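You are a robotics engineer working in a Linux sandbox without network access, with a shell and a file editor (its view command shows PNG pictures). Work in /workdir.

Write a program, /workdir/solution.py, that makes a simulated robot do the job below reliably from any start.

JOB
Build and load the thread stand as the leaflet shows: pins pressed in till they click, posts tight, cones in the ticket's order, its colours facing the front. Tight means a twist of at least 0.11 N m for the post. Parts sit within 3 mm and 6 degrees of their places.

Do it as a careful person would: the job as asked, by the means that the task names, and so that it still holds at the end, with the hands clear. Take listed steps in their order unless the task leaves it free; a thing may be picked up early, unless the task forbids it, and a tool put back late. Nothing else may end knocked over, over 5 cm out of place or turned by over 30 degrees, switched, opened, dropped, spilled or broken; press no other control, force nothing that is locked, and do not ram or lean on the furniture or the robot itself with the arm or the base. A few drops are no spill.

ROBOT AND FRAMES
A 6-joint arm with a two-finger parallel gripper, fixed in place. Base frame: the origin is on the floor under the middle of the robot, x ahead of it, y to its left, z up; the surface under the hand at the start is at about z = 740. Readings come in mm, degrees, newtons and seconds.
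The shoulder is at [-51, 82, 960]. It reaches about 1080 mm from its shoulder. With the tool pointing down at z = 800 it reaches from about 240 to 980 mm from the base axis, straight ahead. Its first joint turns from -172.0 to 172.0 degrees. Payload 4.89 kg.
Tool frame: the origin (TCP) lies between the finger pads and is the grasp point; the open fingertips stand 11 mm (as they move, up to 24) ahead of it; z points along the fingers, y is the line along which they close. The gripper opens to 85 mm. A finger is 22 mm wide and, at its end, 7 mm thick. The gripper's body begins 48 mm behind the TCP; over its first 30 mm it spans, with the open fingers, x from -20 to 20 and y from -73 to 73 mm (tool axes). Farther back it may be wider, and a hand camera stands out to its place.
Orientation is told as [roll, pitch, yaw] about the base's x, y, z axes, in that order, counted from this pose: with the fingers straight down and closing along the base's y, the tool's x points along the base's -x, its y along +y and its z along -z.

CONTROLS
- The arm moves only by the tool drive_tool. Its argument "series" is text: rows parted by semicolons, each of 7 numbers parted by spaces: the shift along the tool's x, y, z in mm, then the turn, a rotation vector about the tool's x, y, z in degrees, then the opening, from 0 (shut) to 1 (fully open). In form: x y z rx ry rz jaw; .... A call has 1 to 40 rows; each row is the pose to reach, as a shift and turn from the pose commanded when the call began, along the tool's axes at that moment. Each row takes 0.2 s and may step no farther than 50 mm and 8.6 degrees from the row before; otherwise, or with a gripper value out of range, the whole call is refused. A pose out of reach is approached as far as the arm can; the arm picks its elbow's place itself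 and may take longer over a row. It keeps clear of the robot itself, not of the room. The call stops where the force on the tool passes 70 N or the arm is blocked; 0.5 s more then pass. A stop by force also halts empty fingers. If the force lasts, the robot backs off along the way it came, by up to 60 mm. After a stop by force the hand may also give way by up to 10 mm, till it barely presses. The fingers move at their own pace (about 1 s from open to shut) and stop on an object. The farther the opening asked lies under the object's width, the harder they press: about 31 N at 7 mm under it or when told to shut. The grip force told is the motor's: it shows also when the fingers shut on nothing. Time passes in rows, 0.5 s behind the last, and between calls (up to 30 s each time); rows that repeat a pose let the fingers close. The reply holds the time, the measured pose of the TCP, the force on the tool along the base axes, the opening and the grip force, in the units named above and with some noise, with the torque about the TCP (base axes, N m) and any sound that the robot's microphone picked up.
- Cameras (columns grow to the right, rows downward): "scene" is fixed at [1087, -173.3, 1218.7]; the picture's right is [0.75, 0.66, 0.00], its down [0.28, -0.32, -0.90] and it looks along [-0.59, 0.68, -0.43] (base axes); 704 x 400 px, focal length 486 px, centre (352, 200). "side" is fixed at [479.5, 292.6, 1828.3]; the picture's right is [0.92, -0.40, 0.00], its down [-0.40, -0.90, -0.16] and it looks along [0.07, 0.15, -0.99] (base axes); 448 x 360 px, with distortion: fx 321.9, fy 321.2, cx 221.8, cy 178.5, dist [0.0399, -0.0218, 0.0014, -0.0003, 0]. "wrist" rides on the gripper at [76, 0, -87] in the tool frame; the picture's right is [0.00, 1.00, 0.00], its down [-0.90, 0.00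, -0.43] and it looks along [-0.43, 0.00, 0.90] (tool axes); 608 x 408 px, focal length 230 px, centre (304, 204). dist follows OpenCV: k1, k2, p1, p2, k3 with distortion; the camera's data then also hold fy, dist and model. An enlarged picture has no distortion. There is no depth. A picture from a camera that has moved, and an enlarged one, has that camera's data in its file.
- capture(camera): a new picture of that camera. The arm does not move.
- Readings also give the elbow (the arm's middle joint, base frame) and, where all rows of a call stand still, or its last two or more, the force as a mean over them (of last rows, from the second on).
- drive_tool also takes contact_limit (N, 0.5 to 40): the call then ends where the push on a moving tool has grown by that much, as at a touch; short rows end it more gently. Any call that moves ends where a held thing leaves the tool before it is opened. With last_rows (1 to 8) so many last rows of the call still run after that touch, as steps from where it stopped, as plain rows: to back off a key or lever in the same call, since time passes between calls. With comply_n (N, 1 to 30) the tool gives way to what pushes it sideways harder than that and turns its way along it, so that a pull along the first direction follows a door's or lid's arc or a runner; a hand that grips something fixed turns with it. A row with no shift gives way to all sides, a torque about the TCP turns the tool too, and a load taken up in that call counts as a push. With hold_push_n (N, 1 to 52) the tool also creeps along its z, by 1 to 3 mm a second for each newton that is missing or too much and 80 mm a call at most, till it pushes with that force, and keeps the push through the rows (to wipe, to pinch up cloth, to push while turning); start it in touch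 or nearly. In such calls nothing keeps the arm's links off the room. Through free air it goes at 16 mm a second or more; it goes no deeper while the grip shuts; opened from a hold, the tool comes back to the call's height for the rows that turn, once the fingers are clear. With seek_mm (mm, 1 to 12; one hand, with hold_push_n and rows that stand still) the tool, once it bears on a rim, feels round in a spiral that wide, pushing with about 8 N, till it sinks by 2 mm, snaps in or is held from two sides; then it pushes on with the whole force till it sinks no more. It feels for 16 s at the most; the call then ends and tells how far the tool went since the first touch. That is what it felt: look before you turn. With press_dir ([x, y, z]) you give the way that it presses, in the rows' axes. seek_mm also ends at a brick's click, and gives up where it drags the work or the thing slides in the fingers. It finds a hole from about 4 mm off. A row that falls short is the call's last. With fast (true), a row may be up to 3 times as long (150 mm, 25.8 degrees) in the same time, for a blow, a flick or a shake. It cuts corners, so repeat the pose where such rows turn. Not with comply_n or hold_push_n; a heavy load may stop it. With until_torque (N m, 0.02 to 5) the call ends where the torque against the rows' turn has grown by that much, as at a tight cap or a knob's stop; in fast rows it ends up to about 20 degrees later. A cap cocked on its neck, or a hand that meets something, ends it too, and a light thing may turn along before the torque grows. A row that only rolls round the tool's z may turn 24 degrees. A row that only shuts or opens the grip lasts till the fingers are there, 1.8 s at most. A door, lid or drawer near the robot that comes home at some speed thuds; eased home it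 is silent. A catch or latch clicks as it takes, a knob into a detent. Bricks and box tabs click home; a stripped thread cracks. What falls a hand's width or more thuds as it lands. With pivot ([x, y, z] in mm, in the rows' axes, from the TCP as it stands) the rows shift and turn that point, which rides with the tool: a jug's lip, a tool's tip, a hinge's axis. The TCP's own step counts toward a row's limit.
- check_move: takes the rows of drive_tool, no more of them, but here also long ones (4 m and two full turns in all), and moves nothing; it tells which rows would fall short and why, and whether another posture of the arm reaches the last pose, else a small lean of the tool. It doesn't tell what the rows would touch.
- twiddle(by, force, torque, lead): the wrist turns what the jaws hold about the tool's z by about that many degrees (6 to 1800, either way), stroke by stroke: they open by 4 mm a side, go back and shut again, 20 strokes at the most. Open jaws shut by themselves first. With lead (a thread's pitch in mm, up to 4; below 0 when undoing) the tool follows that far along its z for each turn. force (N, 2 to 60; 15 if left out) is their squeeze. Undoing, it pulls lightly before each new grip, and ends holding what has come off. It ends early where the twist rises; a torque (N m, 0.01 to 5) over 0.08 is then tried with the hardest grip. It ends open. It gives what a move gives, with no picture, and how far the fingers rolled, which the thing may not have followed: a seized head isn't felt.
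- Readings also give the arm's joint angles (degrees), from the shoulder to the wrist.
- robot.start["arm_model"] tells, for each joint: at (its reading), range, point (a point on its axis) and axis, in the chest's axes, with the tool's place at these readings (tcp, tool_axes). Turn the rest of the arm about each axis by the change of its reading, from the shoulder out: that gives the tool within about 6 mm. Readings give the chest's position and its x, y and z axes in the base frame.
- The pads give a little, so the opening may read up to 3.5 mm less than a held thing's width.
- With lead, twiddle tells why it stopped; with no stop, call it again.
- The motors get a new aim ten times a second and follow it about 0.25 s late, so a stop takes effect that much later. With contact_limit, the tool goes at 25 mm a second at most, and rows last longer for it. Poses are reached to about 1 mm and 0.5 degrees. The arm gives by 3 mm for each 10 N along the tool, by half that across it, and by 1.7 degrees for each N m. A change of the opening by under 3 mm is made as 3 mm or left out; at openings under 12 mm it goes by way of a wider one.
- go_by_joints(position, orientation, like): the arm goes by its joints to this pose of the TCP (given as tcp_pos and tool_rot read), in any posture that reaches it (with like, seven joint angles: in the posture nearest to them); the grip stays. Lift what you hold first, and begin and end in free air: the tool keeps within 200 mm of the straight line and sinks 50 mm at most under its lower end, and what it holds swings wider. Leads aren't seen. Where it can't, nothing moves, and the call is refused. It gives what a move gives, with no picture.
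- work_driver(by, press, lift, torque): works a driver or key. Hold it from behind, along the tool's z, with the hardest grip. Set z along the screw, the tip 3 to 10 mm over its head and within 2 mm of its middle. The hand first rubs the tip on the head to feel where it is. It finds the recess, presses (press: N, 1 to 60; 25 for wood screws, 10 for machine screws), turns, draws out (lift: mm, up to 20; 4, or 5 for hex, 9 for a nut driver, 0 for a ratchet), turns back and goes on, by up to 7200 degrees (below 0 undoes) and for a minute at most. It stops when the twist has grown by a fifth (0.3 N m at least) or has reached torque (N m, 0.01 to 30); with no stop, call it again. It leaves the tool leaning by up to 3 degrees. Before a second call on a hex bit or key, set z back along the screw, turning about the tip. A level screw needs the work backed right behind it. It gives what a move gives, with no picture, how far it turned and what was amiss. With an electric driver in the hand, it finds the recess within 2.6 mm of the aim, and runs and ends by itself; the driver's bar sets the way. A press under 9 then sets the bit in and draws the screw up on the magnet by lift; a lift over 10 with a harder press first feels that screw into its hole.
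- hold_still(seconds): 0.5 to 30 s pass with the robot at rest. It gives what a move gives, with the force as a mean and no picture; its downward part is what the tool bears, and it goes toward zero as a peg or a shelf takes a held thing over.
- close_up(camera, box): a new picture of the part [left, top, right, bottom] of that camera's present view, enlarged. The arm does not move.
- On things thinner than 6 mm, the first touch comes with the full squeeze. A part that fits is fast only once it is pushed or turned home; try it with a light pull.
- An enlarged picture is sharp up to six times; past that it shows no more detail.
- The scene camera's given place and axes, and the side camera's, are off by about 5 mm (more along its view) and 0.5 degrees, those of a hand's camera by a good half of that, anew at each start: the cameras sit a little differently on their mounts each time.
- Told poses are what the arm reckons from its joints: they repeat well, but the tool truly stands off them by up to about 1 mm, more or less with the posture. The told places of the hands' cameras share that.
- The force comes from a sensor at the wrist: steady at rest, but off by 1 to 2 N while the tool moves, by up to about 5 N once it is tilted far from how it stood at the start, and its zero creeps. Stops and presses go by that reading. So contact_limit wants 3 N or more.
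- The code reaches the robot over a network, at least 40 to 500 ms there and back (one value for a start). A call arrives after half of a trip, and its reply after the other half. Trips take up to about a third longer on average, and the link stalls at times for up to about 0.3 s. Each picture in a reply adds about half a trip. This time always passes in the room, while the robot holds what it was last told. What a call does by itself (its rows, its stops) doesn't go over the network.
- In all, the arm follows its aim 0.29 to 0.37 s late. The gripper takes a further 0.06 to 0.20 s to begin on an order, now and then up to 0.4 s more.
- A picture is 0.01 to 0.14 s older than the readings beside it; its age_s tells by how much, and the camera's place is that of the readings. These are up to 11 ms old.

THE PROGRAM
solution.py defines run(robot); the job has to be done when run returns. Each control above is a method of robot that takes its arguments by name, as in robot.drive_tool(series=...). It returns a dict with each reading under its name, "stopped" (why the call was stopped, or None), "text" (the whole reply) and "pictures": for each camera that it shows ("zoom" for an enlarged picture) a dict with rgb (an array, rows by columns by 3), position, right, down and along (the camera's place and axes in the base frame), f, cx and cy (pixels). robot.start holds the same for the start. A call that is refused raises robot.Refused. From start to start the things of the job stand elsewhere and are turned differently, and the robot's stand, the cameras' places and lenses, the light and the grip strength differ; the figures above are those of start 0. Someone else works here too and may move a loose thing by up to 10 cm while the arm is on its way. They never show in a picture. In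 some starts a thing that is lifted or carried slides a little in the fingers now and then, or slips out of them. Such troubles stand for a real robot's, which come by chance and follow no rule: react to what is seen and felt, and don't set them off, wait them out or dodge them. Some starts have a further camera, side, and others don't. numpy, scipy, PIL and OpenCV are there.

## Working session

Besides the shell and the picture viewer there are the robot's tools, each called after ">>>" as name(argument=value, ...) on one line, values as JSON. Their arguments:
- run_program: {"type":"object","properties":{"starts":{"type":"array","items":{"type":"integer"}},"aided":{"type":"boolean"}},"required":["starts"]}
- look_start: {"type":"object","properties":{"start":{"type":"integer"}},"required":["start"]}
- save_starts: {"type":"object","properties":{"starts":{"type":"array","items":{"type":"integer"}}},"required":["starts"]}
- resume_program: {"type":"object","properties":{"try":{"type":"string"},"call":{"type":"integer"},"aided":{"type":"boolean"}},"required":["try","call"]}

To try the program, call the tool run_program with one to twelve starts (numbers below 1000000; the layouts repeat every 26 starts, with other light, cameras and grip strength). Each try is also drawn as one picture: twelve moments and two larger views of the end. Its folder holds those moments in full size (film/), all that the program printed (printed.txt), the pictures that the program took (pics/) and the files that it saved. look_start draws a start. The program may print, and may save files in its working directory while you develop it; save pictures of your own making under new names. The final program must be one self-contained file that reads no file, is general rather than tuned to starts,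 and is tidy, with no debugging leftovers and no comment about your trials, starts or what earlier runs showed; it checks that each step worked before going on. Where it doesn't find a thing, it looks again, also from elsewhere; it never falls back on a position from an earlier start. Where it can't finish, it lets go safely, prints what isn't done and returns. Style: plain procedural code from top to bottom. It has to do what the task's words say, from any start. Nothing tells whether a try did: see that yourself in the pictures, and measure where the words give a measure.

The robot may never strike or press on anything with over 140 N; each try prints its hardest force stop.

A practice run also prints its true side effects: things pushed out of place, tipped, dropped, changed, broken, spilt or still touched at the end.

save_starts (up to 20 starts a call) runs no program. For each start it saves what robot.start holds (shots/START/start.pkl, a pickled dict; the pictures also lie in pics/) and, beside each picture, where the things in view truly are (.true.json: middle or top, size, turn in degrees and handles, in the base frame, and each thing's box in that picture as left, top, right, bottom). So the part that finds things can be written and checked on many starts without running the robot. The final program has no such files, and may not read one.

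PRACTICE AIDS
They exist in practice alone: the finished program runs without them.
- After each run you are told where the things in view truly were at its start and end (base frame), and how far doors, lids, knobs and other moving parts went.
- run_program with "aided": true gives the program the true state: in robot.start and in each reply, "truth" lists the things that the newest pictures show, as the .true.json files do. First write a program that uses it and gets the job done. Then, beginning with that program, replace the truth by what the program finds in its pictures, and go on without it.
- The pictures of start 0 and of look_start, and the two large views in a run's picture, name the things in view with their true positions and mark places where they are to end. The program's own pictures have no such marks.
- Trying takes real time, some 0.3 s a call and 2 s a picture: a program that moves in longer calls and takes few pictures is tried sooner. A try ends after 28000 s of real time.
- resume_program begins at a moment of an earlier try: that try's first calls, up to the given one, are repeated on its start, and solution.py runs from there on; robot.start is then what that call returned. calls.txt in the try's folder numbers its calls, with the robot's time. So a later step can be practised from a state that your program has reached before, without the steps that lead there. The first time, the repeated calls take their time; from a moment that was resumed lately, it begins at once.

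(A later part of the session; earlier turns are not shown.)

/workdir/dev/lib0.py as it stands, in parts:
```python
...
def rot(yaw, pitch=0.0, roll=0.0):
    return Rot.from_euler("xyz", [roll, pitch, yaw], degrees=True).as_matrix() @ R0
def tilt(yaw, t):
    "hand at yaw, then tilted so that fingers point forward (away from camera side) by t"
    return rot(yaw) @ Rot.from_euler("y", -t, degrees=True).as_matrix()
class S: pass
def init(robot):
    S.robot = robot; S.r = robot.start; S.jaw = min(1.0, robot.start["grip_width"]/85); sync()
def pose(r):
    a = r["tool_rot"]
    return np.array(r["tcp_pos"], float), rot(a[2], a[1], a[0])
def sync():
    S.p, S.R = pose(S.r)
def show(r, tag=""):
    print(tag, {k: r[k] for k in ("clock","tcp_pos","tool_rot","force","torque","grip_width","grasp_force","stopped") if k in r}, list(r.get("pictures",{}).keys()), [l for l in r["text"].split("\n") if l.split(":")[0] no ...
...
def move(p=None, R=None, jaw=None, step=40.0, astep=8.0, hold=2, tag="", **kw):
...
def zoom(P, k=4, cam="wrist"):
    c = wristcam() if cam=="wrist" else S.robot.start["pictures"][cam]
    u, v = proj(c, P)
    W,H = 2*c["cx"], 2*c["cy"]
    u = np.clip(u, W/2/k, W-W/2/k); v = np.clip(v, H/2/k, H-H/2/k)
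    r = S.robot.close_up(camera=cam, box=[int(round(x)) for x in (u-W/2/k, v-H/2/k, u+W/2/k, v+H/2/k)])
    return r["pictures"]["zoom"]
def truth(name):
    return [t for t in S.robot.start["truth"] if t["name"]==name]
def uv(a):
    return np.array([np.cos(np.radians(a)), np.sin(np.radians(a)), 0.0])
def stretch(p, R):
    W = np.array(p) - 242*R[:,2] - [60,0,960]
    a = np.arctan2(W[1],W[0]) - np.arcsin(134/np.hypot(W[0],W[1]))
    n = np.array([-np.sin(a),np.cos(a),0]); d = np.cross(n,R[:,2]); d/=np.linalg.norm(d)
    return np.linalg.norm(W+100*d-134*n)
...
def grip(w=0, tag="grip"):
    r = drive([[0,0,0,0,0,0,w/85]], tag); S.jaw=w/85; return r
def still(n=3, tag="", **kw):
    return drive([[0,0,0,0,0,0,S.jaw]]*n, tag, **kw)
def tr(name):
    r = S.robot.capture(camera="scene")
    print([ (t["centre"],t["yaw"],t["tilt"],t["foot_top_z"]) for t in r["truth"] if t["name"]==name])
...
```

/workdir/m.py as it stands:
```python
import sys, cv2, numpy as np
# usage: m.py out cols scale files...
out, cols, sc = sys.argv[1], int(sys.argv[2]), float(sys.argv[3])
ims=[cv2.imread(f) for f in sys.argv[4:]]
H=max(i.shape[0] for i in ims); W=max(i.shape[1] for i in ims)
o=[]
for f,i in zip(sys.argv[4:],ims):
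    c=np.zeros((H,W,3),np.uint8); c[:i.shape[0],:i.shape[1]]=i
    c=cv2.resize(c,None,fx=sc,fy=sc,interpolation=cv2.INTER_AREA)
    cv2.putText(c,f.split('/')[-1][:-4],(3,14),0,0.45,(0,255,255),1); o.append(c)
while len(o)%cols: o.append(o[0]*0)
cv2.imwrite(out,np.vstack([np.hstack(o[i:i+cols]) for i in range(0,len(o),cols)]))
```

```bash
cd /workdir && cat > pr.sh <<'EOF'
#!/bin/bash
# compact print of the latest (or given) run
D=${1:-$(ls -d runs/* | tail -1)}
sed -e "s/, *\"joints allow[^\"]*\"//; s/\"joints allow[^\"]*\",* *//; s/'//g; s/grip_width/w/; s/grasp_force/gf/; s/tcp_pos/p/; s/tool_rot/r/; s/stopped: None//; s/\[\] //" $D/printed.txt | sed -e 's/, "*stopped in row[^]]*\]$/]/' | cut -c1-${2:-420}
EOF
chmod +x pr.sh; ./pr.sh; cd runs/006_start0/pics;  F=$(ls *.png | tail -n +4); python3 /workdir/m.py /workdir/pics/a.png 2 1 $(echo $F | cut -d' ' -f1-7,15)
```

```text
over {clock: 2.8, p: [402.1, 725.9, 959.1], r: [0.1, 0.0, 26.0], force: [0.2, -0.2, 0.0], torque: [0.02, 0.03, 0.01], w: 34.4, gf: 0.0, } [mean force: [0.47, 0.39, 0.24]]
down {clock: 4.8, p: [401.9, 725.4, 814.7], r: [0.1, 0.0, 26.0], force: [0.6, 0.6, 0.3], torque: [-0.08, 0.06, 0.02], w: 34.4, gf: 0.1, } [mean force: [0.39, 0.48, -0.01]]
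grip {clock: 6.5, p: [401.9, 725.4, 814.8], r: [0.1, 0.0, 26.0], force: [0.4, 0.4, 0.5], torque: [-0.05, 0.06, 0.02], w: 12.0, gf: 30.0, } [mean force: [0.42, 0.42, 0.46]]
lift {clock: 8.9, p: [401.9, 725.5, 855.3], r: [0.1, 0.0, 26.0], force: [0.2, -0.3, -0.5], torque: [0.04, 0.03, 0.01], w: 12.0, gf: 30.6, } [mean force: [0.03, -0.26, -0.38]]
carry {clock: 12.8, p: [659.3, 456.8, 854.9], r: [0.0, 0.0, 44.8], force: [-0.2, 0.8, 0.0], torque: [-0.1, -0.02, 0.01], w: 12.0, gf: 30.8, } [mean force: [0.12, 0.08, -0.03]]
above {clock: 14.3, p: [659.2, 457.0, 825.3], r: [0.0, -0.1, 44.8], force: [0.1, 0.2, 0.3], torque: [-0.04, 0.01, 0.02], w: 12.0, gf: 31.3, } [mean force: [0.24, 0.28, -0.19]]
touch {clock: 17.1, p: [659.3, 457.1, 815.1], r: [0.0, -0.1, 44.8], force: [0.7, 0.7, -2.5], torque: [-0.03, -0.02, 0.02], w: 12.0, gf: 30.2, stopped: "stopped in row 7: the force on the tool changed by as much as was asked; the commanded pose now lies on the rows line, as far along as the tool got"} ["stopped in row 7: the force on the tool changed by as much as was asked; the commanded pose now lies on the rows lin
still {clock: 18.9, p: [659.4, 457.3, 815.9], r: [0.0, 0.0, 44.8], force: [0.0, 0.1, -2.5], torque: [-0.02, 0.02, 0.02], w: 12.0, gf: 30.4, } [mean force: [0.01, 0.22, -2.63]]
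push 10 {clock: 21.8, p: [659.6, 457.3, 813.2], r: [0.0, 0.0, 44.8], force: [-2.2, -1.5, 9.5], torque: [-0.08, 0.21, 0.02], w: 12.0, gf: 30.8, } [mean force: [-2.22, -1.26, 8.6]]
push 20 {clock: 24.6, p: [659.6, 457.3, 808.6], r: [0.0, -0.1, 44.8], force: [-5.9, -3.1, 21.8], torque: [-0.17, 0.28, 0.01], w: 12.0, gf: 30.9, } [mean force: [-3.94, -1.63, 17.02], heard: snap]
push 30 {clock: 27.5, p: [660.1, 457.7, 807.0], r: [0.0, -0.5, 44.8], force: [-5.8, -2.4, 28.8], torque: [-0.08, 0.21, 0.03], w: 12.0, gf: 30.5, } [mean force: [-5.63, -2.37, 28.13]]
push 40 {clock: 30.3, p: [661.1, 458.9, 784.1], r: [0.0, -0.3, 44.8], force: [-2.4, 0.4, 35.1], torque: [-0.39, 0.29, -0.01], w: 12.0, gf: 30.5, } [mean force: [-2.73, 0.04, 28.76]]
still {clock: 32.1, p: [661.1, 458.9, 784.1], r: [-0.1, -0.3, 44.8], force: [-0.3, 0.7, 32.7], torque: [0.0, 0.49, -0.01], w: 12.0, gf: 30.7, } [mean force: [-1.76, 1.15, 33.93]]
open {clock: 34.4, p: [661.1, 459.0, 784.1], r: [-0.1, -0.2, 44.8], force: [0.1, 0.1, 0.4], torque: [-0.03, 0.01, 0.02], w: 34.4, gf: 0.0, } [mean force: [-0.08, -0.16, 0.41]]
up {clock: 36.2, p: [657.2, 455.7, 882.1], r: [-0.1, 0.1, 44.8], force: [-0.4, 0.0, -0.4], torque: [0.01, -0.06, 0.0], w: 34.4, gf: 0.0, } [mean force: [-0.51, -0.22, 0.09]]
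[([337.0, 861.0, 788.0], -64.0, 0, [754.0, 823.0]), ([359.0, 816.0, 788.0], -64.0, 0, [754.0, 823.0]), ([381.0, 771.0, 788.0], -64.0, 0, [754.0, 823.0]), ([660.0, 458.0, 783.0], -46.0, 0, [748.0, 817.0])]
over {clock: 40.0, p: [378.5, 768.7, 942.3], r: [-0.1, 0.1, 26.1], force: [-0.1, 0.2, 0.6], torque: [-0.02, -0.03, 0.01], w: 34.4, gf: 0.1, } [mean force: [-0.17, 0.25, 0.7]]
down {clock: 42.1, p: [378.2, 768.5, 797.0], r: [-0.1, 0.1, 26.1], force: [-0.2, 0.1, 0.5], torque: [-0.02, -0.03, 0.03], w: 34.4, gf: 0.0, } [mean force: [0.04, 0.12, 0.16]]
grip {clock: 43.7, p: [378.2, 768.6, 797.0], r: [-0.1, 0.1, 26.1], force: [-0.2, 0.5, 0.2], torque: [0.03, 0.01, 0.03], w: 12.0, gf: 30.9, } [mean force: [-0.26, 0.25, 0.45]]
lift {clock: 46.1, p: [378.1, 768.4, 837.5], r: [-0.1, 0.1, 26.1], force: [-0.1, 0.3, 0.0], torque: [-0.05, -0.01, 0.02], w: 12.0, gf: 31.2, } [mean force: [-0.12, 0.31, -0.02]]
carry {clock: 49.8, p: [612.9, 499.5, 836.6], r: [0.2, 0.2, 45.1], force: [0.2, 0.4, 0.1], torque: [-0.08, 0.03, 0.02], w: 12.0, gf: 31.0, } [mean force: [0.38, -0.09, 0.16]]
above {clock: 51.3, p: [613.4, 499.5, 806.7], r: [0.2, 0.2, 45.1], force: [-0.1, 0.3, 0.5], torque: [-0.04, -0.01, 0.03], w: 12.0, gf: 30.7, } [mean force: [0.14, 0.33, 0.25]]
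touch {clock: 54.1, p: [613.9, 499.1, 797.7], r: [0.1, 0.3, 45.0], force: [0.5, -1.0, -2.1], torque: [-0.05, 0.01, 0.02], w: 12.0, gf: 31.2, stopped: "stopped in row 7: the force on the tool changed by as much as was asked; the commanded pose now lies on the rows line, as far along as the tool got"} ["stopped in row 7: the force on the tool changed by as much as was asked; the commanded pose now lies on the rows line
still {clock: 55.9, p: [613.9, 499.2, 798.1], r: [0.1, 0.3, 45.0], force: [0.2, -1.6, -2.0], torque: [-0.08, 0.03, 0.02], w: 12.0, gf: 31.0, } [mean force: [0.34, -1.57, -2.11]]
seek {clock: 64.1, p: [613.6, 497.8, 789.9], r: [1.5, -3.1, 45.2], force: [-2.6, -3.3, 2.6], torque: [-0.22, 0.06, 0.01], w: 12.0, gf: 30.9, stopped: stopped in row 10: it sank and bears again, or is held from two sides; the commanded pose is now the measured one} [mean force: [-0.31, -0.86, 9.45], the tool went since the first touch: [-0.2, -1.5, -6.1], heard: snap]
still {clock: 65.9, p: [613.6, 497.8, 789.9], r: [1.4, -3.1, 45.3], force: [-2.6, -3.2, 1.8], torque: [-0.26, 0.04, 0.01], w: 12.0, gf: 30.7, } [mean force: [-2.5, -3.39, 1.71]]
open {clock: 68.2, p: [613.6, 497.9, 789.9], r: [1.4, -3.0, 45.3], force: [-0.2, 0.5, 0.4], torque: [-0.09, -0.01, 0.02], w: 34.4, gf: 0.0, } [mean force: [-0.17, 0.33, 0.37]]
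up {clock: 70.0, p: [614.8, 500.7, 899.7], r: [1.4, -3.4, 45.3], force: [0.0, 0.3, 0.3], torque: [-0.04, -0.01, 0.0], w: 34.4, gf: 0.1, } [mean force: [0.06, 0.17, 0.71]]
[([337.0, 861.0, 788.0], -64.0, 0, [754.0, 823.0]), ([359.0, 816.0, 788.0], -64.0, 0, [754.0, 823.0]), ([616.0, 501.0, 783.0], -45.0, 1, [748.0, 817.0]), ([660.0, 458.0, 783.0], -46.0, 0, [748.0, 817.0])]
```

View /workdir/pics/a.png

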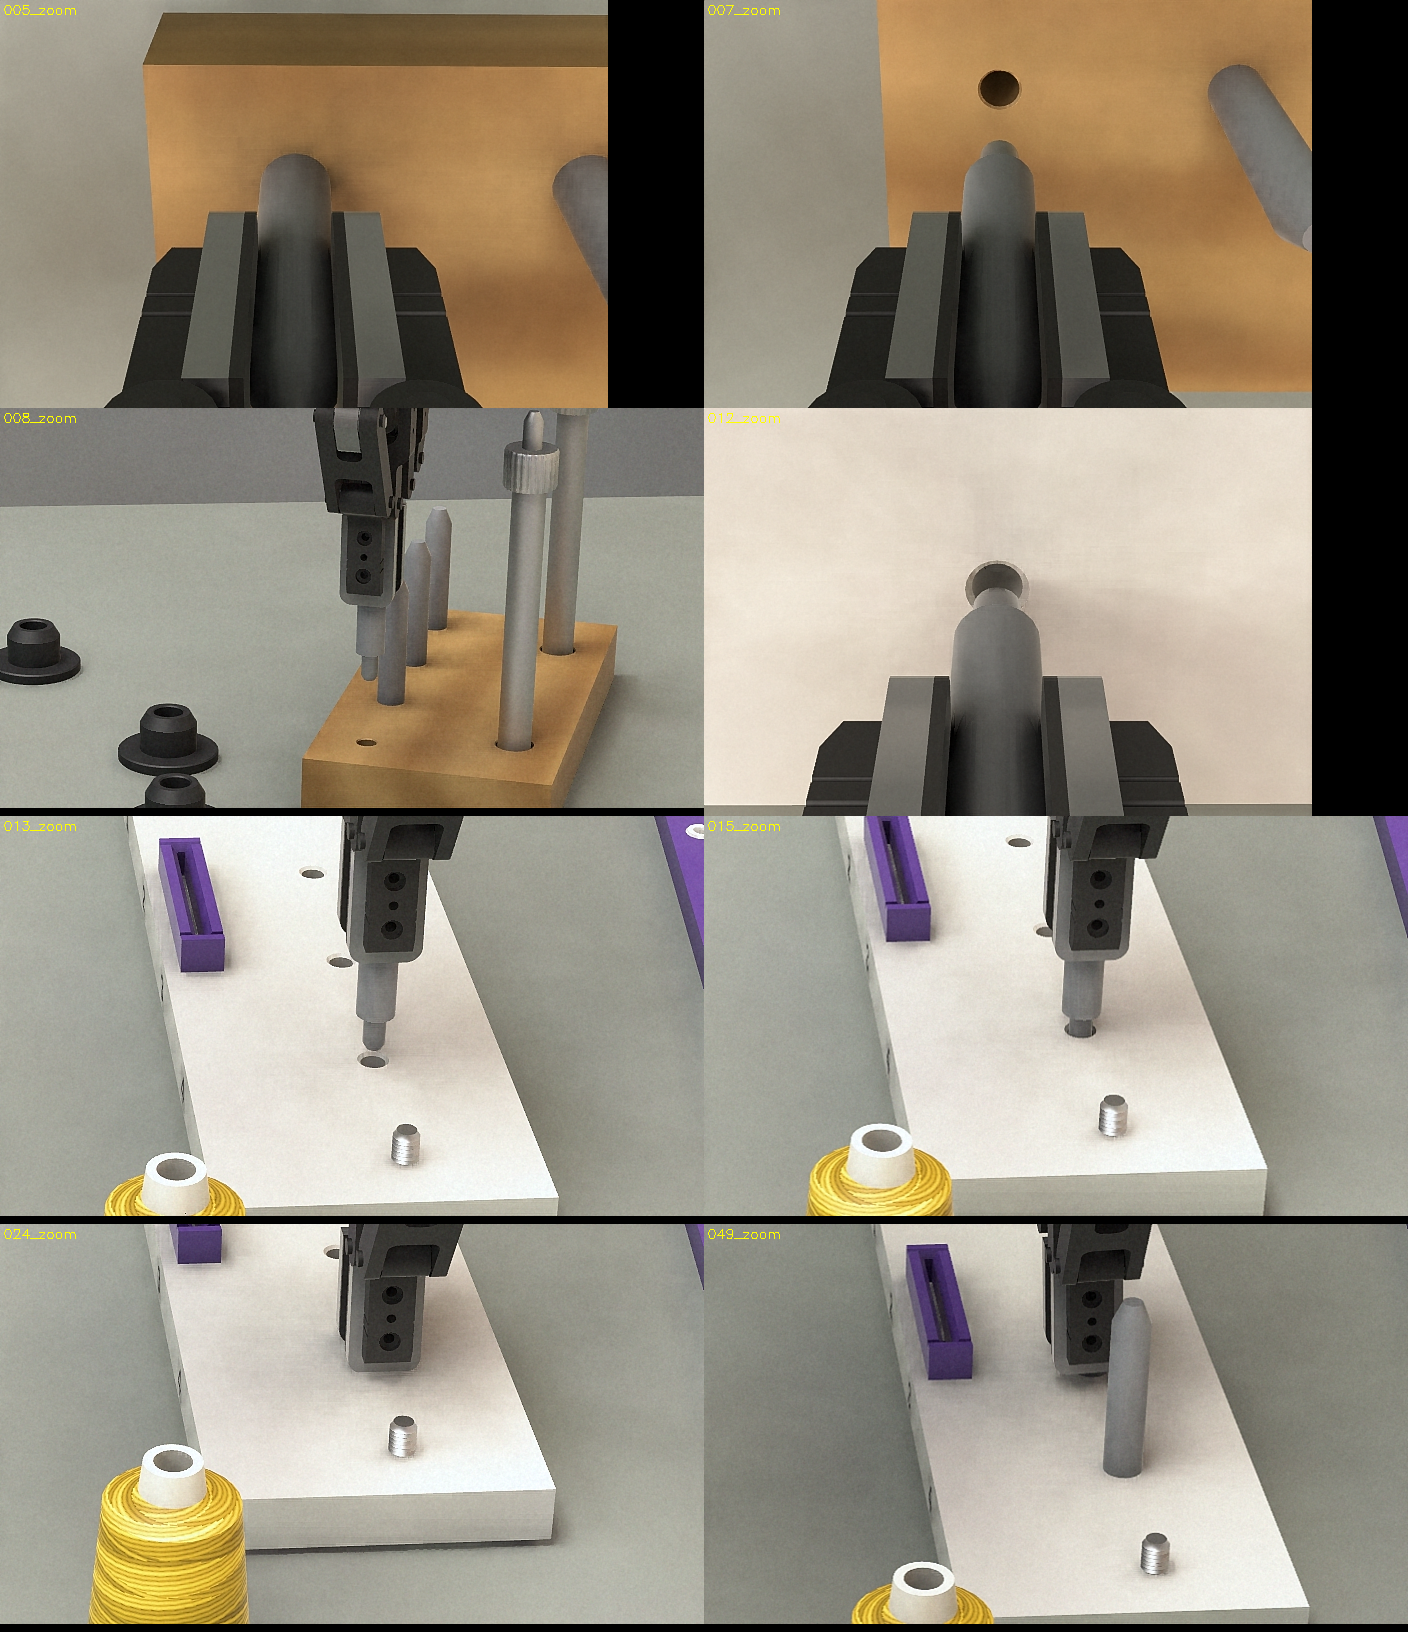

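```bash
cd /workdir && cat >> dev/lib0.py <<'EOF'
def go(p=None, R=None, jaw=None, tag="", fine=False, **kw):
    sync()
    p = S.p if p is None else np.array(p, float); R = S.R if R is None else R
    r = move(p, R, jaw, tag=tag, **kw)
    if fine:
        for i in range(2):
            sync(); r = move(p, R, tag=tag and tag+" fine", hold=1)
    return r
def tw(tag, **kw):
    S.r = S.robot.twiddle(**kw); show(S.r, tag); S.jaw = S.r["grip_width"]/85; sync()
EOF
cat > dev/e4.py <<'EOF'
def run(robot):
    init(robot)
    posts = [np.array(t["centre"]) for t in truth("post")][::-1]
    post = posts[0]
    go([post[0],post[1],960], rot(26), jaw=.5, tag="over")
    go([post[0],post[1],888], tag="down", fine=True)
    grip(0)
    zoom(S.p-[0,0,80], 4)
    go(S.p+[0,0,45], step=10, tag="lift")
    zoom(S.p-[0,0,120], 4); zoom(S.p-[0,0,80], 4, "scene")
    H = B+U*148
    go([H[0],H[1],935], rot(45), tag="carry")
    go([H[0],H[1],920], tag="above", fine=True)
    zoom(S.p-[0,0,145], 6); zoom(S.p-[0,0,145], 6, "scene")
    go([H[0],H[1],900], step=1, contact_limit=4, tag="touch")
    zoom(S.p-[0,0,145], 6, "scene")
    still(3, "still")
    tr("post")
    tw("tw1", by=360, lead=1.25, torque=0.2)
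    tr("post")
    zoom(S.p-[0,0,145], 6, "scene")
    tw("tw2", by=1800, lead=1.25, torque=0.2)
    tr("post")
    tw("tw3", by=1800, lead=1.25, torque=0.2)
    tr("post")
    zoom(S.p-[0,0,145], 6, "scene")
    go(S.p+[0,0,70], jaw=.5)
    post = posts[1]
    yaw = np.degrees(np.arctan2(post[1],post[0]-60))-8
    for t in range(0,30,2):
        if stretch(post*[1,1,0]+[0,0,940], tilt(yaw,t))<808: break
    print("yaw, tilt", yaw, t)
    go([post[0],post[1],945], tilt(yaw,t), tag="over")
    go([post[0],post[1],888], tag="down", fine=True)
    grip(0)
    zoom(S.p-[0,0,40], 4, "scene")
    go(S.p+[0,0,45], step=10, tag="lift")
    zoom(S.p-[0,0,120], 4); zoom(S.p-[0,0,80], 4, "scene")
    go(S.p-uv(yaw)*30, tag="in")
    tr("post")
    H = B-U*148
    go([H[0],H[1],935], tilt(45,t), tag="carry")
    go([H[0],H[1],920], tag="above", fine=True)
    zoom(S.p-[0,0,145], 6); zoom(S.p-[0,0,145], 6, "scene")
    go([H[0],H[1],900], step=1, contact_limit=4, tag="touch")
    zoom(S.p-[0,0,145], 6, "scene")
    still(3, "still")
    tr("post")
    grip(40)
    still(8, "wait")
    tr("post")
    zoom(S.p-[0,0,80], 4, "scene")
EOF
cat dev/lib0.py dev/e4.py > solution.py
```

```text
(no output)
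```

>>> run_program(starts=[0], aided=true)

```text
start 0: the program ran to its end; ended at 176 s after 53 calls; force stops 0; side effects: none; picture: runs/007_start0/film.png
truly, at the start (base frame, mm): cone seat middle [364.0, 647.0, 751.0], turned -101.0 degrees; embroidery cone middle [834.0, 222.0, 783.0], turned 48.0 degrees; cone seat middle [190.0, 746.0, 751.0], turned -74.0 degrees; embroidery cone middle [825.0, 421.0, 783.0], turned -34.0 degrees; cone seat middle [436.0, 476.0, 751.0], turned 117.0 degrees; embroidery cone middle [713.0, 293.0, 783.0], turned -99.0 degrees; cone seat middle [310.0, 705.0, 751.0], turned 165.0 degrees; embroidery cone middle [893.0, 315.0, 783.0], turned -93.0 degrees; guide rail middle [706.0, 602.0, 746.0], turned -52.0 degrees; colour ticket middle [527.0, 311.0, 772.0], turned -66.0 degrees; spool pin middle [337.0, 861.0, 788.0], turned -64.0 degrees; spool pin middle [359.0, 816.0, 788.0], turned -64.0 degrees; spool pin middle [381.0, 771.0, 788.0], turned -64.0 degrees; spool pin middle [402.0, 726.0, 788.0], turned -64.0 degrees; post middle [398.0, 874.0, 826.0], turned -64.0 degrees; post middle [450.0, 766.0, 826.0], turned -64.0 degrees
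truly, at the end (base frame, mm): cone seat middle [364.0, 647.0, 751.0], turned -101.0 degrees; embroidery cone middle [834.0, 222.0, 783.0], turned 48.0 degrees; cone seat middle [190.0, 746.0, 751.0], turned -74.0 degrees; embroidery cone middle [825.0, 421.0, 783.0], turned -34.0 degrees; cone seat middle [436.0, 476.0, 751.0], turned 117.0 degrees; embroidery cone middle [713.0, 293.0, 783.0], turned -99.0 degrees; cone seat middle [310.0, 705.0, 751.0], turned 165.0 degrees; embroidery cone middle [893.0, 315.0, 783.0], turned -93.0 degrees; guide rail middle [706.0, 602.0, 746.0], turned -52.0 degrees; colour ticket middle [527.0, 311.0, 772.0], turned -66.0 degrees; spool pin middle [337.0, 861.0, 788.0], turned -64.0 degrees; spool pin middle [359.0, 816.0, 788.0], turned -64.0 degrees; spool pin middle [381.0, 771.0, 788.0], turned -64.0 degrees; spool pin middle [402.0, 726.0, 788.0], turned -64.0 degrees; post middle [489.0, 628.0, 848.0], turned -80.0 degrees; post middle [698.0, 418.0, 843.0], turned -42.0 degrees
, 627.6, 919.8], 'tool_rot': [0.0, -12.2, 45.0], 'force': [0.1, 0.6, 0.1], 'torque': [-0.1, 0.03, 0.02], 'grip_width': 21.7, 'grasp_force': 30.4, 'stopped': None} [] ['mean force: [0.15, 0.48, 0.04]', "joints allow a turn about the tool's z of: [170.0, -170.0]"]
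above fine {'clock': 164.7, 'tcp_pos': [489.4, 628.2, 919.7], 'tool_rot': [0.0, -12.2, 45.0], 'force': [0.4, 0.3, 0.2], 'torque': [-0.06, 0.09, 0.04], 'grip_width': 21.7, 'grasp_force': 30.6, 'stopped': None} [] ["joints allow a turn about the tool's z of: [170.0, -170.0]"]
above fine {'clock': 166.0, 'tcp_pos': [488.1, 628.5, 920.4], 'tool_rot': [0.0, -12.2, 45.0], 'force': [-0.1, -0.1, -0.2], 'torque': [-0.01, 0.01, 0.02], 'grip_width': 21.7, 'grasp_force': 30.4, 'stopped': None} [] ["joints allow a turn about the tool's z of: [170.0, -170.0]"]
touch {'clock': 169.8, 'tcp_pos': [489.0, 628.4, 909.9], 'tool_rot': [0.1, -12.3, 45.0], 'force': [0.7, 1.9, 1.2], 'torque': [-0.05, 0.05, 0.0], 'grip_width': 21.7, 'grasp_force': 30.6, 'stopped': "stopped in row 12: the force on the tool changed by as much as was asked; the commanded pose now lies on the row's line, as far along as the tool got"} [] ["joints allow a turn about the tool's z of: [170.0, -170.0]", "stopped in row 12: the force on the tool changed by as much as was asked; the commanded pose now lies on the row's line, as far along as the tool got"]
still {'clock': 171.5, 'tcp_pos': [489.0, 628.3, 909.9], 'tool_rot': [0.1, -12.3, 45.0], 'force': [0.6, 2.4, 1.7], 'torque': [-0.02, 0.05, 0.01], 'grip_width': 21.7, 'grasp_force': 30.6, 'stopped': None} [] ['mean force: [0.5, 2.43, 1.49]', "joints allow a turn about the tool's z of: [170.0, -170.0]"]
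[([489.0, 628.0, 848.0], -80.0, 0, [765.0, 930.0]), ([698.0, 418.0, 843.0], -42.0, 0, [760.0, 925.0])]
grip {'clock': 173.3, 'tcp_pos': [489.1, 628.4, 909.9], 'tool_rot': [0.1, -11.8, 45.0], 'force': [0.0, 0.4, 0.7], 'torque': [-0.07, 0.03, 0.01], 'grip_width': 40.1, 'grasp_force': 0.1, 'stopped': None} [] ['mean force: [-0.02, 0.82, 0.97]', "joints allow a turn about the tool's z of: [170.0, -170.0]"]
wait {'clock': 175.8, 'tcp_pos': [489.1, 628.4, 909.9], 'tool_rot': [0.1, -11.8, 45.0], 'force': [0.0, 0.3, 0.8], 'torque': [-0.06, 0.02, 0.01], 'grip_width': 40.1, 'grasp_force': 0.0, 'stopped': None} [] ['mean force: [-0.14, 0.42, 0.85]', "joints allow a turn about the tool's z of: [170.0, -170.0]"]
[([489.0, 628.0, 848.0], -80.0, 0, [765.0, 930.0]), ([698.0, 418.0, 843.0], -42.0, 0, [760.0, 925.0])]
```

```bash
cd /workdir && ./pr.sh; cd $(ls -d runs/* | tail -1)/pics;  F=$(ls *zoom.png); python3 /workdir/m.py /workdir/pics/a.png 3 0.7 $F
```

```text
over {clock: 3.0, p: [450.4, 765.5, 959.6], r: [0.2, 0.0, 25.7], force: [0.3, -0.4, 0.1], torque: [0.05, 0.04, 0.01], w: 42.8, gf: 0.0, } [mean force: [0.3, 0.18, 0.36]]
down {clock: 4.6, p: [450.4, 765.6, 888.3], r: [0.2, 0.0, 25.7], force: [0.3, 0.4, 0.1], torque: [-0.07, 0.02, 0.01], w: 42.8, gf: 0.1, } [mean force: [0.35, 0.36, -0.22]]
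down fine {clock: 5.9, p: [449.8, 766.3, 888.4], r: [0.2, 0.0, 25.7], force: [0.3, 0.2, 0.2], torque: [-0.04, 0.02, 0.0], w: 42.8, gf: 0.2, } []
down fine {clock: 7.2, p: [449.8, 766.3, 887.4], r: [0.2, 0.0, 25.7], force: [0.1, 0.4, 0.4], torque: [-0.06, -0.01, 0.02], w: 42.8, gf: 0.0, } []
grip {clock: 8.8, p: [449.7, 766.4, 887.5], r: [0.2, 0.0, 25.7], force: [0.0, 0.6, 0.3], torque: [-0.06, -0.01, 0.02], w: 21.7, gf: 31.2, } [mean force: [0.18, 0.35, 0.34]]
lift {clock: 11.4, p: [450.0, 765.7, 932.4], r: [0.2, 0.0, 25.7], force: [0.3, -0.1, -1.0], torque: [0.01, 0.05, -0.01], w: 21.7, gf: 30.2, } [mean force: [0.15, -0.2, -0.93]]
carry {clock: 15.5, p: [699.6, 419.9, 937.5], r: [-0.2, -0.1, 45.1], force: [-0.1, 0.2, -0.7], torque: [-0.04, -0.03, 0.0], w: 21.7, gf: 30.9, } [mean force: [0.35, -0.21, -0.61]]
above {clock: 17.0, p: [698.2, 418.3, 920.0], r: [-0.2, -0.1, 45.1], force: [-0.1, 0.0, -0.6], torque: [-0.03, -0.02, 0.02], w: 21.7, gf: 30.1, } [mean force: [0.06, -0.07, -0.74]]
above fine {clock: 18.2, p: [697.5, 419.1, 919.7], r: [-0.2, -0.1, 45.1], force: [0.2, 0.0, -0.3], torque: [0.0, 0.01, 0.03], w: 21.7, gf: 30.8, } []
above fine {clock: 19.5, p: [698.1, 418.3, 919.5], r: [-0.2, -0.1, 45.1], force: [0.0, 0.1, -0.5], torque: [-0.01, -0.01, 0.03], w: 21.7, gf: 30.5, } []
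touch {clock: 23.5, p: [698.2, 418.3, 908.3], r: [-0.1, 0.0, 45.1], force: [1.3, -1.3, 0.0], torque: [0.0, 0.18, 0.0], w: 21.7, gf: 31.2, stopped: "stopped in row 13: the force on the tool changed by as much as was asked; the commanded pose now lies on the rows line, as far along as the tool got"} ["stopped in row 13: the force on the tool changed by as much as was asked; the commanded pose now lies on the rows line,
still {clock: 25.2, p: [698.2, 418.3, 908.3], r: [-0.1, 0.0, 45.1], force: [0.9, -1.5, -0.4], torque: [0.0, 0.08, -0.01], w: 21.7, gf: 30.4, } [mean force: [1.12, -1.51, -0.36]]
[([398.0, 874.0, 826.0], -64.0, 0, [744.0, 909.0]), ([698.0, 418.0, 848.0], -45.0, 0, [765.0, 930.0])]
tw1 {clock: 54.9, p: [697.5, 417.5, 907.2], r: [-0.4, -0.2, 45.2], force: [0.7, 0.4, 0.3], torque: [-0.08, 0.11, 0.01], w: 31.9, gf: 0.1, } [mean force: [0.41, 0.3, 0.32], fingers rolled: 360.0, strokes: 4]
[([398.0, 874.0, 826.0], -64.0, 0, [744.0, 909.0]), ([698.0, 418.0, 846.0], -45.0, 0, [764.0, 929.0])]
tw2 {clock: 121.2, p: [697.7, 417.8, 903.7], r: [0.5, -0.3, -125.0], force: [-0.3, 0.3, -0.1], torque: [-0.05, -0.05, 0.02], w: 31.9, gf: 0.1, } [mean force: [-0.23, 0.18, 0.02], fingers rolled: 1070.0, strokes: 7]
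[([398.0, 874.0, 826.0], -64.0, 0, [744.0, 909.0]), ([698.0, 418.0, 843.0], -34.0, 0, [760.0, 925.0])]
tw3 {clock: 142.2, p: [697.6, 417.5, 903.7], r: [0.0, -0.2, 44.2], force: [0.0, -0.1, 0.2], torque: [0.01, -0.01, 0.0], w: 31.9, gf: 0.0, stopped: the twist at the wrist rose to the torque asked for} [mean force: [0.18, 0.04, 0.16], fingers rolled: 8.0, strokes: 2, stopped: the twist at the wrist rose to the torque asked for]
[([398.0, 874.0, 826.0], -64.0, 0, [744.0, 909.0]), ([698.0, 418.0, 843.0], -42.0, 0, [760.0, 925.0])]
yaw, tilt 60.8571336912118 12
over {clock: 148.5, p: [397.6, 873.9, 945.4], r: [0.2, -12.0, 60.7], force: [0.3, 0.0, 0.5], torque: [-0.02, 0.04, 0.02], w: 43.1, gf: 0.2, } [mean force: [-0.25, 0.72, 0.91]]
down {clock: 150.2, p: [397.9, 873.9, 887.6], r: [0.2, -12.0, 60.7], force: [0.3, 0.5, 1.1], torque: [-0.1, 0.06, 0.02], w: 43.1, gf: 0.0, } [mean force: [0.23, 0.68, 0.72]]
down fine {clock: 151.4, p: [397.9, 873.9, 887.7], r: [0.2, -12.0, 60.7], force: [0.1, 0.2, 1.1], torque: [-0.06, 0.03, 0.01], w: 43.1, gf: 0.2, } []
down fine {clock: 152.7, p: [398.0, 874.0, 889.0], r: [0.2, -12.0, 60.7], force: [0.1, 0.3, 1.0], torque: [-0.07, 0.03, 0.01], w: 43.1, gf: 0.0, } []
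grip {clock: 154.3, p: [398.4, 874.3, 888.9], r: [0.2, -12.1, 60.8], force: [-0.1, 0.8, 1.0], torque: [-0.08, -0.03, 0.01], w: 21.7, gf: 31.5, } [mean force: [-0.03, 0.7, 0.83]]
lift {clock: 156.9, p: [398.1, 874.2, 932.3], r: [0.2, -12.0, 60.7], force: [-0.2, 0.9, -0.3], torque: [-0.14, -0.02, -0.02], w: 21.7, gf: 31.2, } [mean force: [-0.13, 0.9, -0.22]]
in {clock: 159.0, p: [383.4, 848.4, 933.3], r: [0.2, -12.0, 60.8], force: [0.0, 0.7, -0.1], torque: [-0.12, 0.04, 0.01], w: 21.7, gf: 30.6, } [mean force: [-0.06, 0.44, -0.26]]
[([383.0, 848.0, 871.0], -64.0, 0, [789.0, 954.0]), ([698.0, 418.0, 843.0], -42.0, 0, [760.0, 925.0])]
carry {clock: 162.0, p: [488.5, 627.5, 936.0], r: [0.0, -12.2, 45.0], force: [0.2, 1.1, 0.0], torque: [-0.18, 0.07, -0.01], w: 21.7, gf: 30.7, } [mean force: [0.09, 0.43, -0.12]]
above {clock: 163.5, p: [488.7, 627.6, 919.8], r: [0.0, -12.2, 45.0], force: [0.1, 0.6, 0.1], torque: [-0.1, 0.03, 0.02], w: 21.7, gf: 30.4, } [mean force: [0.15, 0.48, 0.04]]
above fine {clock: 164.7, p: [489.4, 628.2, 919.7], r: [0.0, -12.2, 45.0], force: [0.4, 0.3, 0.2], torque: [-0.06, 0.09, 0.04], w: 21.7, gf: 30.6, } []
above fine {clock: 166.0, p: [488.1, 628.5, 920.4], r: [0.0, -12.2, 45.0], force: [-0.1, -0.1, -0.2], torque: [-0.01, 0.01, 0.02], w: 21.7, gf: 30.4, } []
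touch {clock: 169.8, p: [489.0, 628.4, 909.9], r: [0.1, -12.3, 45.0], force: [0.7, 1.9, 1.2], torque: [-0.05, 0.05, 0.0], w: 21.7, gf: 30.6, stopped: "stopped in row 12: the force on the tool changed by as much as was asked; the commanded pose now lies on the rows line, as far along as the tool got"} ["stopped in row 12: the force on the tool changed by as much as was asked; the commanded pose now lies on the rows li
still {clock: 171.5, p: [489.0, 628.3, 909.9], r: [0.1, -12.3, 45.0], force: [0.6, 2.4, 1.7], torque: [-0.02, 0.05, 0.01], w: 21.7, gf: 30.6, } [mean force: [0.5, 2.43, 1.49]]
[([489.0, 628.0, 848.0], -80.0, 0, [765.0, 930.0]), ([698.0, 418.0, 843.0], -42.0, 0, [760.0, 925.0])]
grip {clock: 173.3, p: [489.1, 628.4, 909.9], r: [0.1, -11.8, 45.0], force: [0.0, 0.4, 0.7], torque: [-0.07, 0.03, 0.01], w: 40.1, gf: 0.1, } [mean force: [-0.02, 0.82, 0.97]]
wait {clock: 175.8, p: [489.1, 628.4, 909.9], r: [0.1, -11.8, 45.0], force: [0.0, 0.3, 0.8], torque: [-0.06, 0.02, 0.01], w: 40.1, gf: 0.0, } [mean force: [-0.14, 0.42, 0.85]]
[([489.0, 628.0, 848.0], -80.0, 0, [765.0, 930.0]), ([698.0, 418.0, 843.0], -42.0, 0, [760.0, 925.0])]
```

View /workdir/pics/a.png

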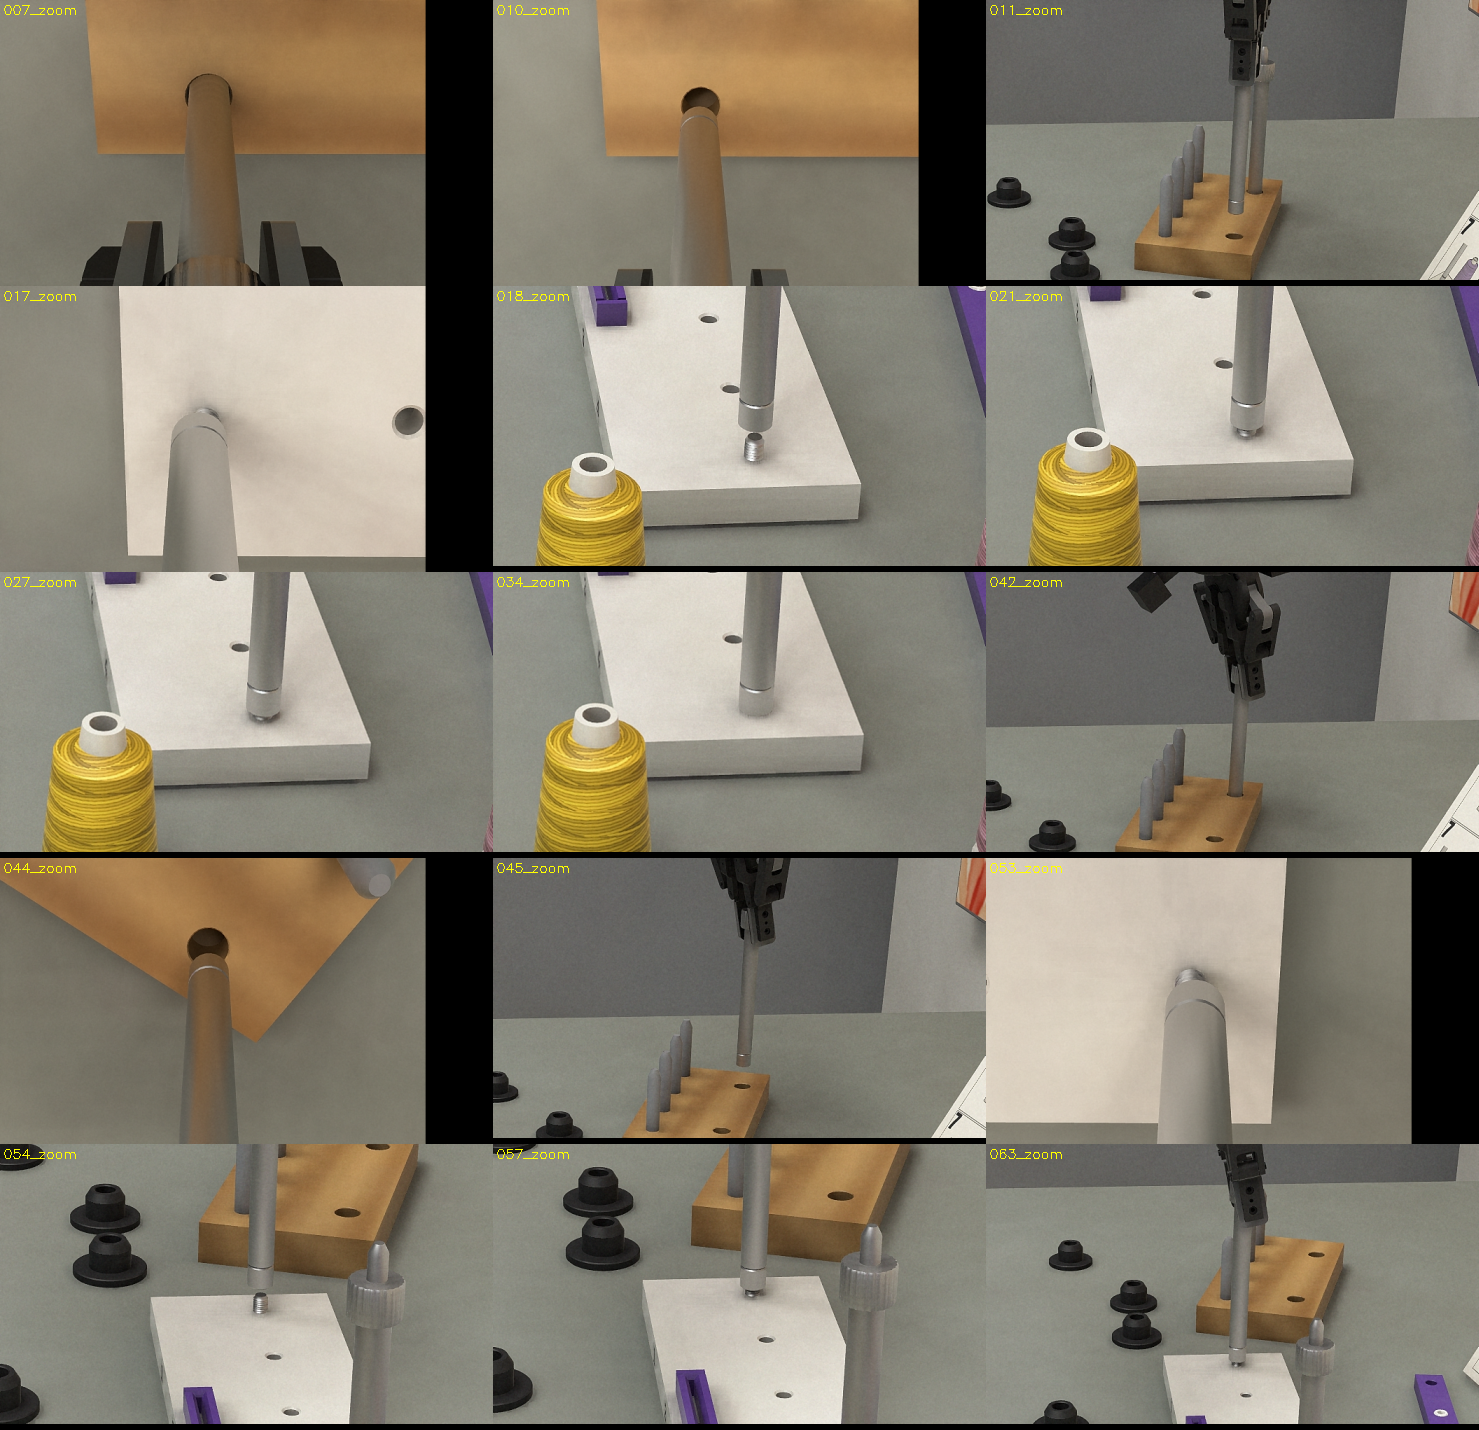

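```bash
cd /workdir && cat > dev/e5.py <<'EOF'
def err(tag):
    p,R = pose(S.r)
    print(tag, np.round(p-S.p,1), np.round(Rot.from_matrix(R@S.R.T).as_rotvec(degrees=True),2), S.r["joint angles"])
def run(robot):
    init(robot)
    np.set_printoptions(suppress=True)
    move([590,520,900], rot(45)); err("big")
    for i in range(2): still(3); err("still")
    for d in (0.3,0.3,0.3,-0.3,-0.3,1,1,-1,-1,3,-3,10,-10):
        move(S.p+[d,0,0]); err("x %.1f"%d)
    for d in (0.3,0.3,1,-1,-5,-5,-5,-20,20):
        move(S.p+[0,0,d]); err("z %.1f"%d)
    for d in (0.2,0.2,0.2,0.2,-0.4,-0.4,1,-1,3,-3):
        move(R=Rot.from_euler("x",d,degrees=True).as_matrix()@S.R); err("rx %.1f"%d)
    for d in (0.2,0.2,0.2,0.2,-0.4,-0.4,1,-1,3,-3):
        move(R=Rot.from_euler("z",d,degrees=True).as_matrix()@S.R); err("rz %.1f"%d)
    for d in (100,-100,100,-100):
        move(S.p+[0,d,0]); err("y %.1f"%d)
    move(S.p-[0,0,10], step=1, contact_limit=5); err("cl")
    move(S.p-[0,0,10], step=1, contact_limit=5); err("cl")
    move(S.p-[0,0,10], hold=0); err("nohold")
    still(1); err("still")
    move(S.p-[100,0,0], hold=0); err("nohold")
    still(1); err("still")
    for p,R in (([398,874,940],rot(60)),([398,874,940],tilt(60,8)),([398,874,940],tilt(60,10))):
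        d=S.R.T@(p-S.p); w=Rot.from_matrix(S.R.T@R).as_rotvec(degrees=True)
        r=robot.check_move(series=" ".join("%.2f"%v for v in list(d)+list(w)+[1])); print(stretch(p,R), r["text"][:400])
    r=robot.hold_still(seconds=0.5); print(r["text"])
EOF
cat dev/lib0.py dev/e5.py > solution.py
```

```text
(no output)
```

>>> run_program(starts=[0], aided=true)

```text
start 0: the program ran to its end; ended at 88 s after 59 calls; force stops 0; side effects: none; picture: runs/008_start0/film.png
truly, at the start (base frame, mm): cone seat middle [364.0, 647.0, 751.0], turned -101.0 degrees; embroidery cone middle [834.0, 222.0, 783.0], turned 48.0 degrees; cone seat middle [190.0, 746.0, 751.0], turned -74.0 degrees; embroidery cone middle [825.0, 421.0, 783.0], turned -34.0 degrees; cone seat middle [436.0, 476.0, 751.0], turned 117.0 degrees; embroidery cone middle [713.0, 293.0, 783.0], turned -99.0 degrees; cone seat middle [310.0, 705.0, 751.0], turned 165.0 degrees; embroidery cone middle [893.0, 315.0, 783.0], turned -93.0 degrees; guide rail middle [706.0, 602.0, 746.0], turned -52.0 degrees; colour ticket middle [527.0, 311.0, 772.0], turned -66.0 degrees; spool pin middle [337.0, 861.0, 788.0], turned -64.0 degrees; spool pin middle [359.0, 816.0, 788.0], turned -64.0 degrees; spool pin middle [381.0, 771.0, 788.0], turned -64.0 degrees; spool pin middle [402.0, 726.0, 788.0], turned -64.0 degrees; post middle [398.0, 874.0, 826.0], turned -64.0 degrees; post middle [450.0, 766.0, 826.0], turned -64.0 degrees
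truly, at the end (base frame, mm): cone seat middle [364.0, 647.0, 751.0], turned -101.0 degrees; embroidery cone middle [834.0, 222.0, 783.0], turned 48.0 degrees; cone seat middle [190.0, 746.0, 751.0], turned -74.0 degrees; embroidery cone middle [825.0, 421.0, 783.0], turned -34.0 degrees; cone seat middle [436.0, 476.0, 751.0], turned 117.0 degrees; embroidery cone middle [713.0, 293.0, 783.0], turned -99.0 degrees; cone seat middle [310.0, 705.0, 751.0], turned 165.0 degrees; embroidery cone middle [893.0, 315.0, 783.0], turned -93.0 degrees; guide rail middle [706.0, 602.0, 746.0], turned -52.0 degrees; colour ticket middle [527.0, 311.0, 772.0], turned -66.0 degrees; spool pin middle [337.0, 861.0, 788.0], turned -64.0 degrees; spool pin middle [359.0, 816.0, 788.0], turned -64.0 degrees; spool pin middle [381.0, 771.0, 788.0], turned -64.0 degrees; spool pin middle [402.0, 726.0, 788.0], turned -64.0 degrees; post middle [398.0, 874.0, 826.0], turned -64.0 degrees; post middle [450.0, 766.0, 826.0], turned -64.0 degrees
 -0.3  0.2] [ 0.14  0.14 -0.2 ] [34.0, 39.8, 0.0, 74.1, 113.9, 89.8, -10.8]
rz 0.2 [-0.3 -0.3  0.3] [0.14 0.14 0.1 ] [34.0, 39.8, 0.0, 74.2, 113.9, 89.8, -11.3]
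rz 0.2 [-0.3 -0.3  0.3] [ 0.14  0.14 -0.1 ] [34.0, 39.8, 0.0, 74.2, 113.9, 89.8, -11.3]
rz 0.2 [-0.3 -0.3  0.3] [ 0.14  0.14 -0.3 ] [34.0, 39.8, 0.0, 74.2, 113.9, 89.8, -11.3]
rz 0.2 [-0.2 -0.3  0.3] [ 0.14  0.14 -0.  ] [34.0, 39.8, 0.0, 74.1, 113.9, 89.8, -11.8]
rz -0.4 [-0.2 -0.3  0.3] [ 0.14  0.14 -0.1 ] [34.0, 39.8, 0.0, 74.1, 113.9, 89.8, -11.3]
rz -0.4 [-0.2 -0.3  0.3] [ 0.14  0.14 -0.2 ] [34.0, 39.8, 0.0, 74.2, 113.9, 89.8, -10.8]
rz 1.0 [-0.2 -0.3  0.3] [ 0.14  0.14 -0.1 ] [34.0, 39.8, 0.0, 74.1, 113.9, 89.8, -12.0]
rz -1.0 [-0.2 -0.3  0.3] [ 0.14  0.14 -0.1 ] [34.0, 39.8, 0.0, 74.1, 113.9, 89.8, -10.9]
rz 3.0 [-0.2 -0.2  0.3] [0.13 0.15 0.  ] [34.0, 39.8, 0.0, 74.1, 113.9, 89.8, -14.1]
rz -3.0 [-0.2 -0.2  0.3] [0.14 0.14 0.1 ] [34.0, 39.8, 0.0, 74.1, 113.9, 89.8, -11.1]
y 100.0 [ 0.  -0.8 -0.2] [0.14 0.14 0.1 ] [39.9, 50.2, 0.0, 55.3, 105.5, 89.8, -5.2]
y -100.0 [ 0.4 -0.9  0. ] [0.14 0.14 0.1 ] [33.9, 39.8, 0.0, 74.2, 113.9, 89.8, -11.2]
y 100.0 [ 0.2 -0.3 -0.2] [0.14 0.14 0.1 ] [39.9, 50.2, 0.0, 55.2, 105.4, 89.8, -5.2]
y -100.0 [ 0.1 -0.5 -0.1] [0.14 0.14 0.1 ] [33.9, 39.8, 0.0, 74.2, 113.9, 89.8, -11.2]
cl [ 0.3 -0.6  0.5] [0.14 0.14 0.1 ] [33.9, 40.3, 0.0, 74.7, 115.0, 89.8, -11.2]
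cl [ 0.6 -0.4 -0.1] [0.14 0.14 0.1 ] [33.9, 41.0, 0.0, 75.2, 116.2, 89.8, -11.2]
nohold [ 0.5 -0.4  0. ] [0.14 0.14 0.1 ] [33.9, 41.6, 0.0, 75.7, 117.3, 89.8, -11.2]
still [ 0.5 -0.5  0. ] [0.14 0.14 0.1 ] [33.9, 41.6, 0.0, 75.7, 117.3, 89.8, -11.2]
nohold [-0.1 -0.5  0.2] [0.14 0.   0.1 ] [38.9, 33.4, 0.0, 90.2, 123.8, 89.9, -6.2]
still [-0.1 -0.6 -0.1] [0.14 0.14 0.1 ] [38.8, 33.5, 0.0, 90.1, 123.6, 89.8, -6.3]
856.7134563891838 would fall short: row 1 (row 1: joint 3 at its end (1 is at the shoulder); short by 47.0 mm and 2.0 degrees; no clear posture reaches the last pose from here; it does with the tool turned by [29.0, 8.0, 0.0] degrees about the base axes)
820.9956322549646 every row is in reach
812.271424739508 every row is in reach
clock: 87.8
tcp_pos: [490.2, 519.4, 855.5]
tool_rot: [0.2, 0.0, 45.1]
force: [0.4, -0.5, 0.3]
mean force: [0.31, -0.48, 0.2]
torque: [0.08, 0.05, 0.02]
grip_width: 85.1
grasp_force: 0.0
joint angles: [38.8, 33.5, 0.0, 90.1, 123.6, 89.8, -6.3]
elbow: [237.9, 152.1, 1315.0]
chest position: [-0.1, -0.2, 960.0]
chest axes: [[1.0, 0.0, 0.0], [0.0, 1.0, 0.0], [0.0, 0.0, 1.0]]
```

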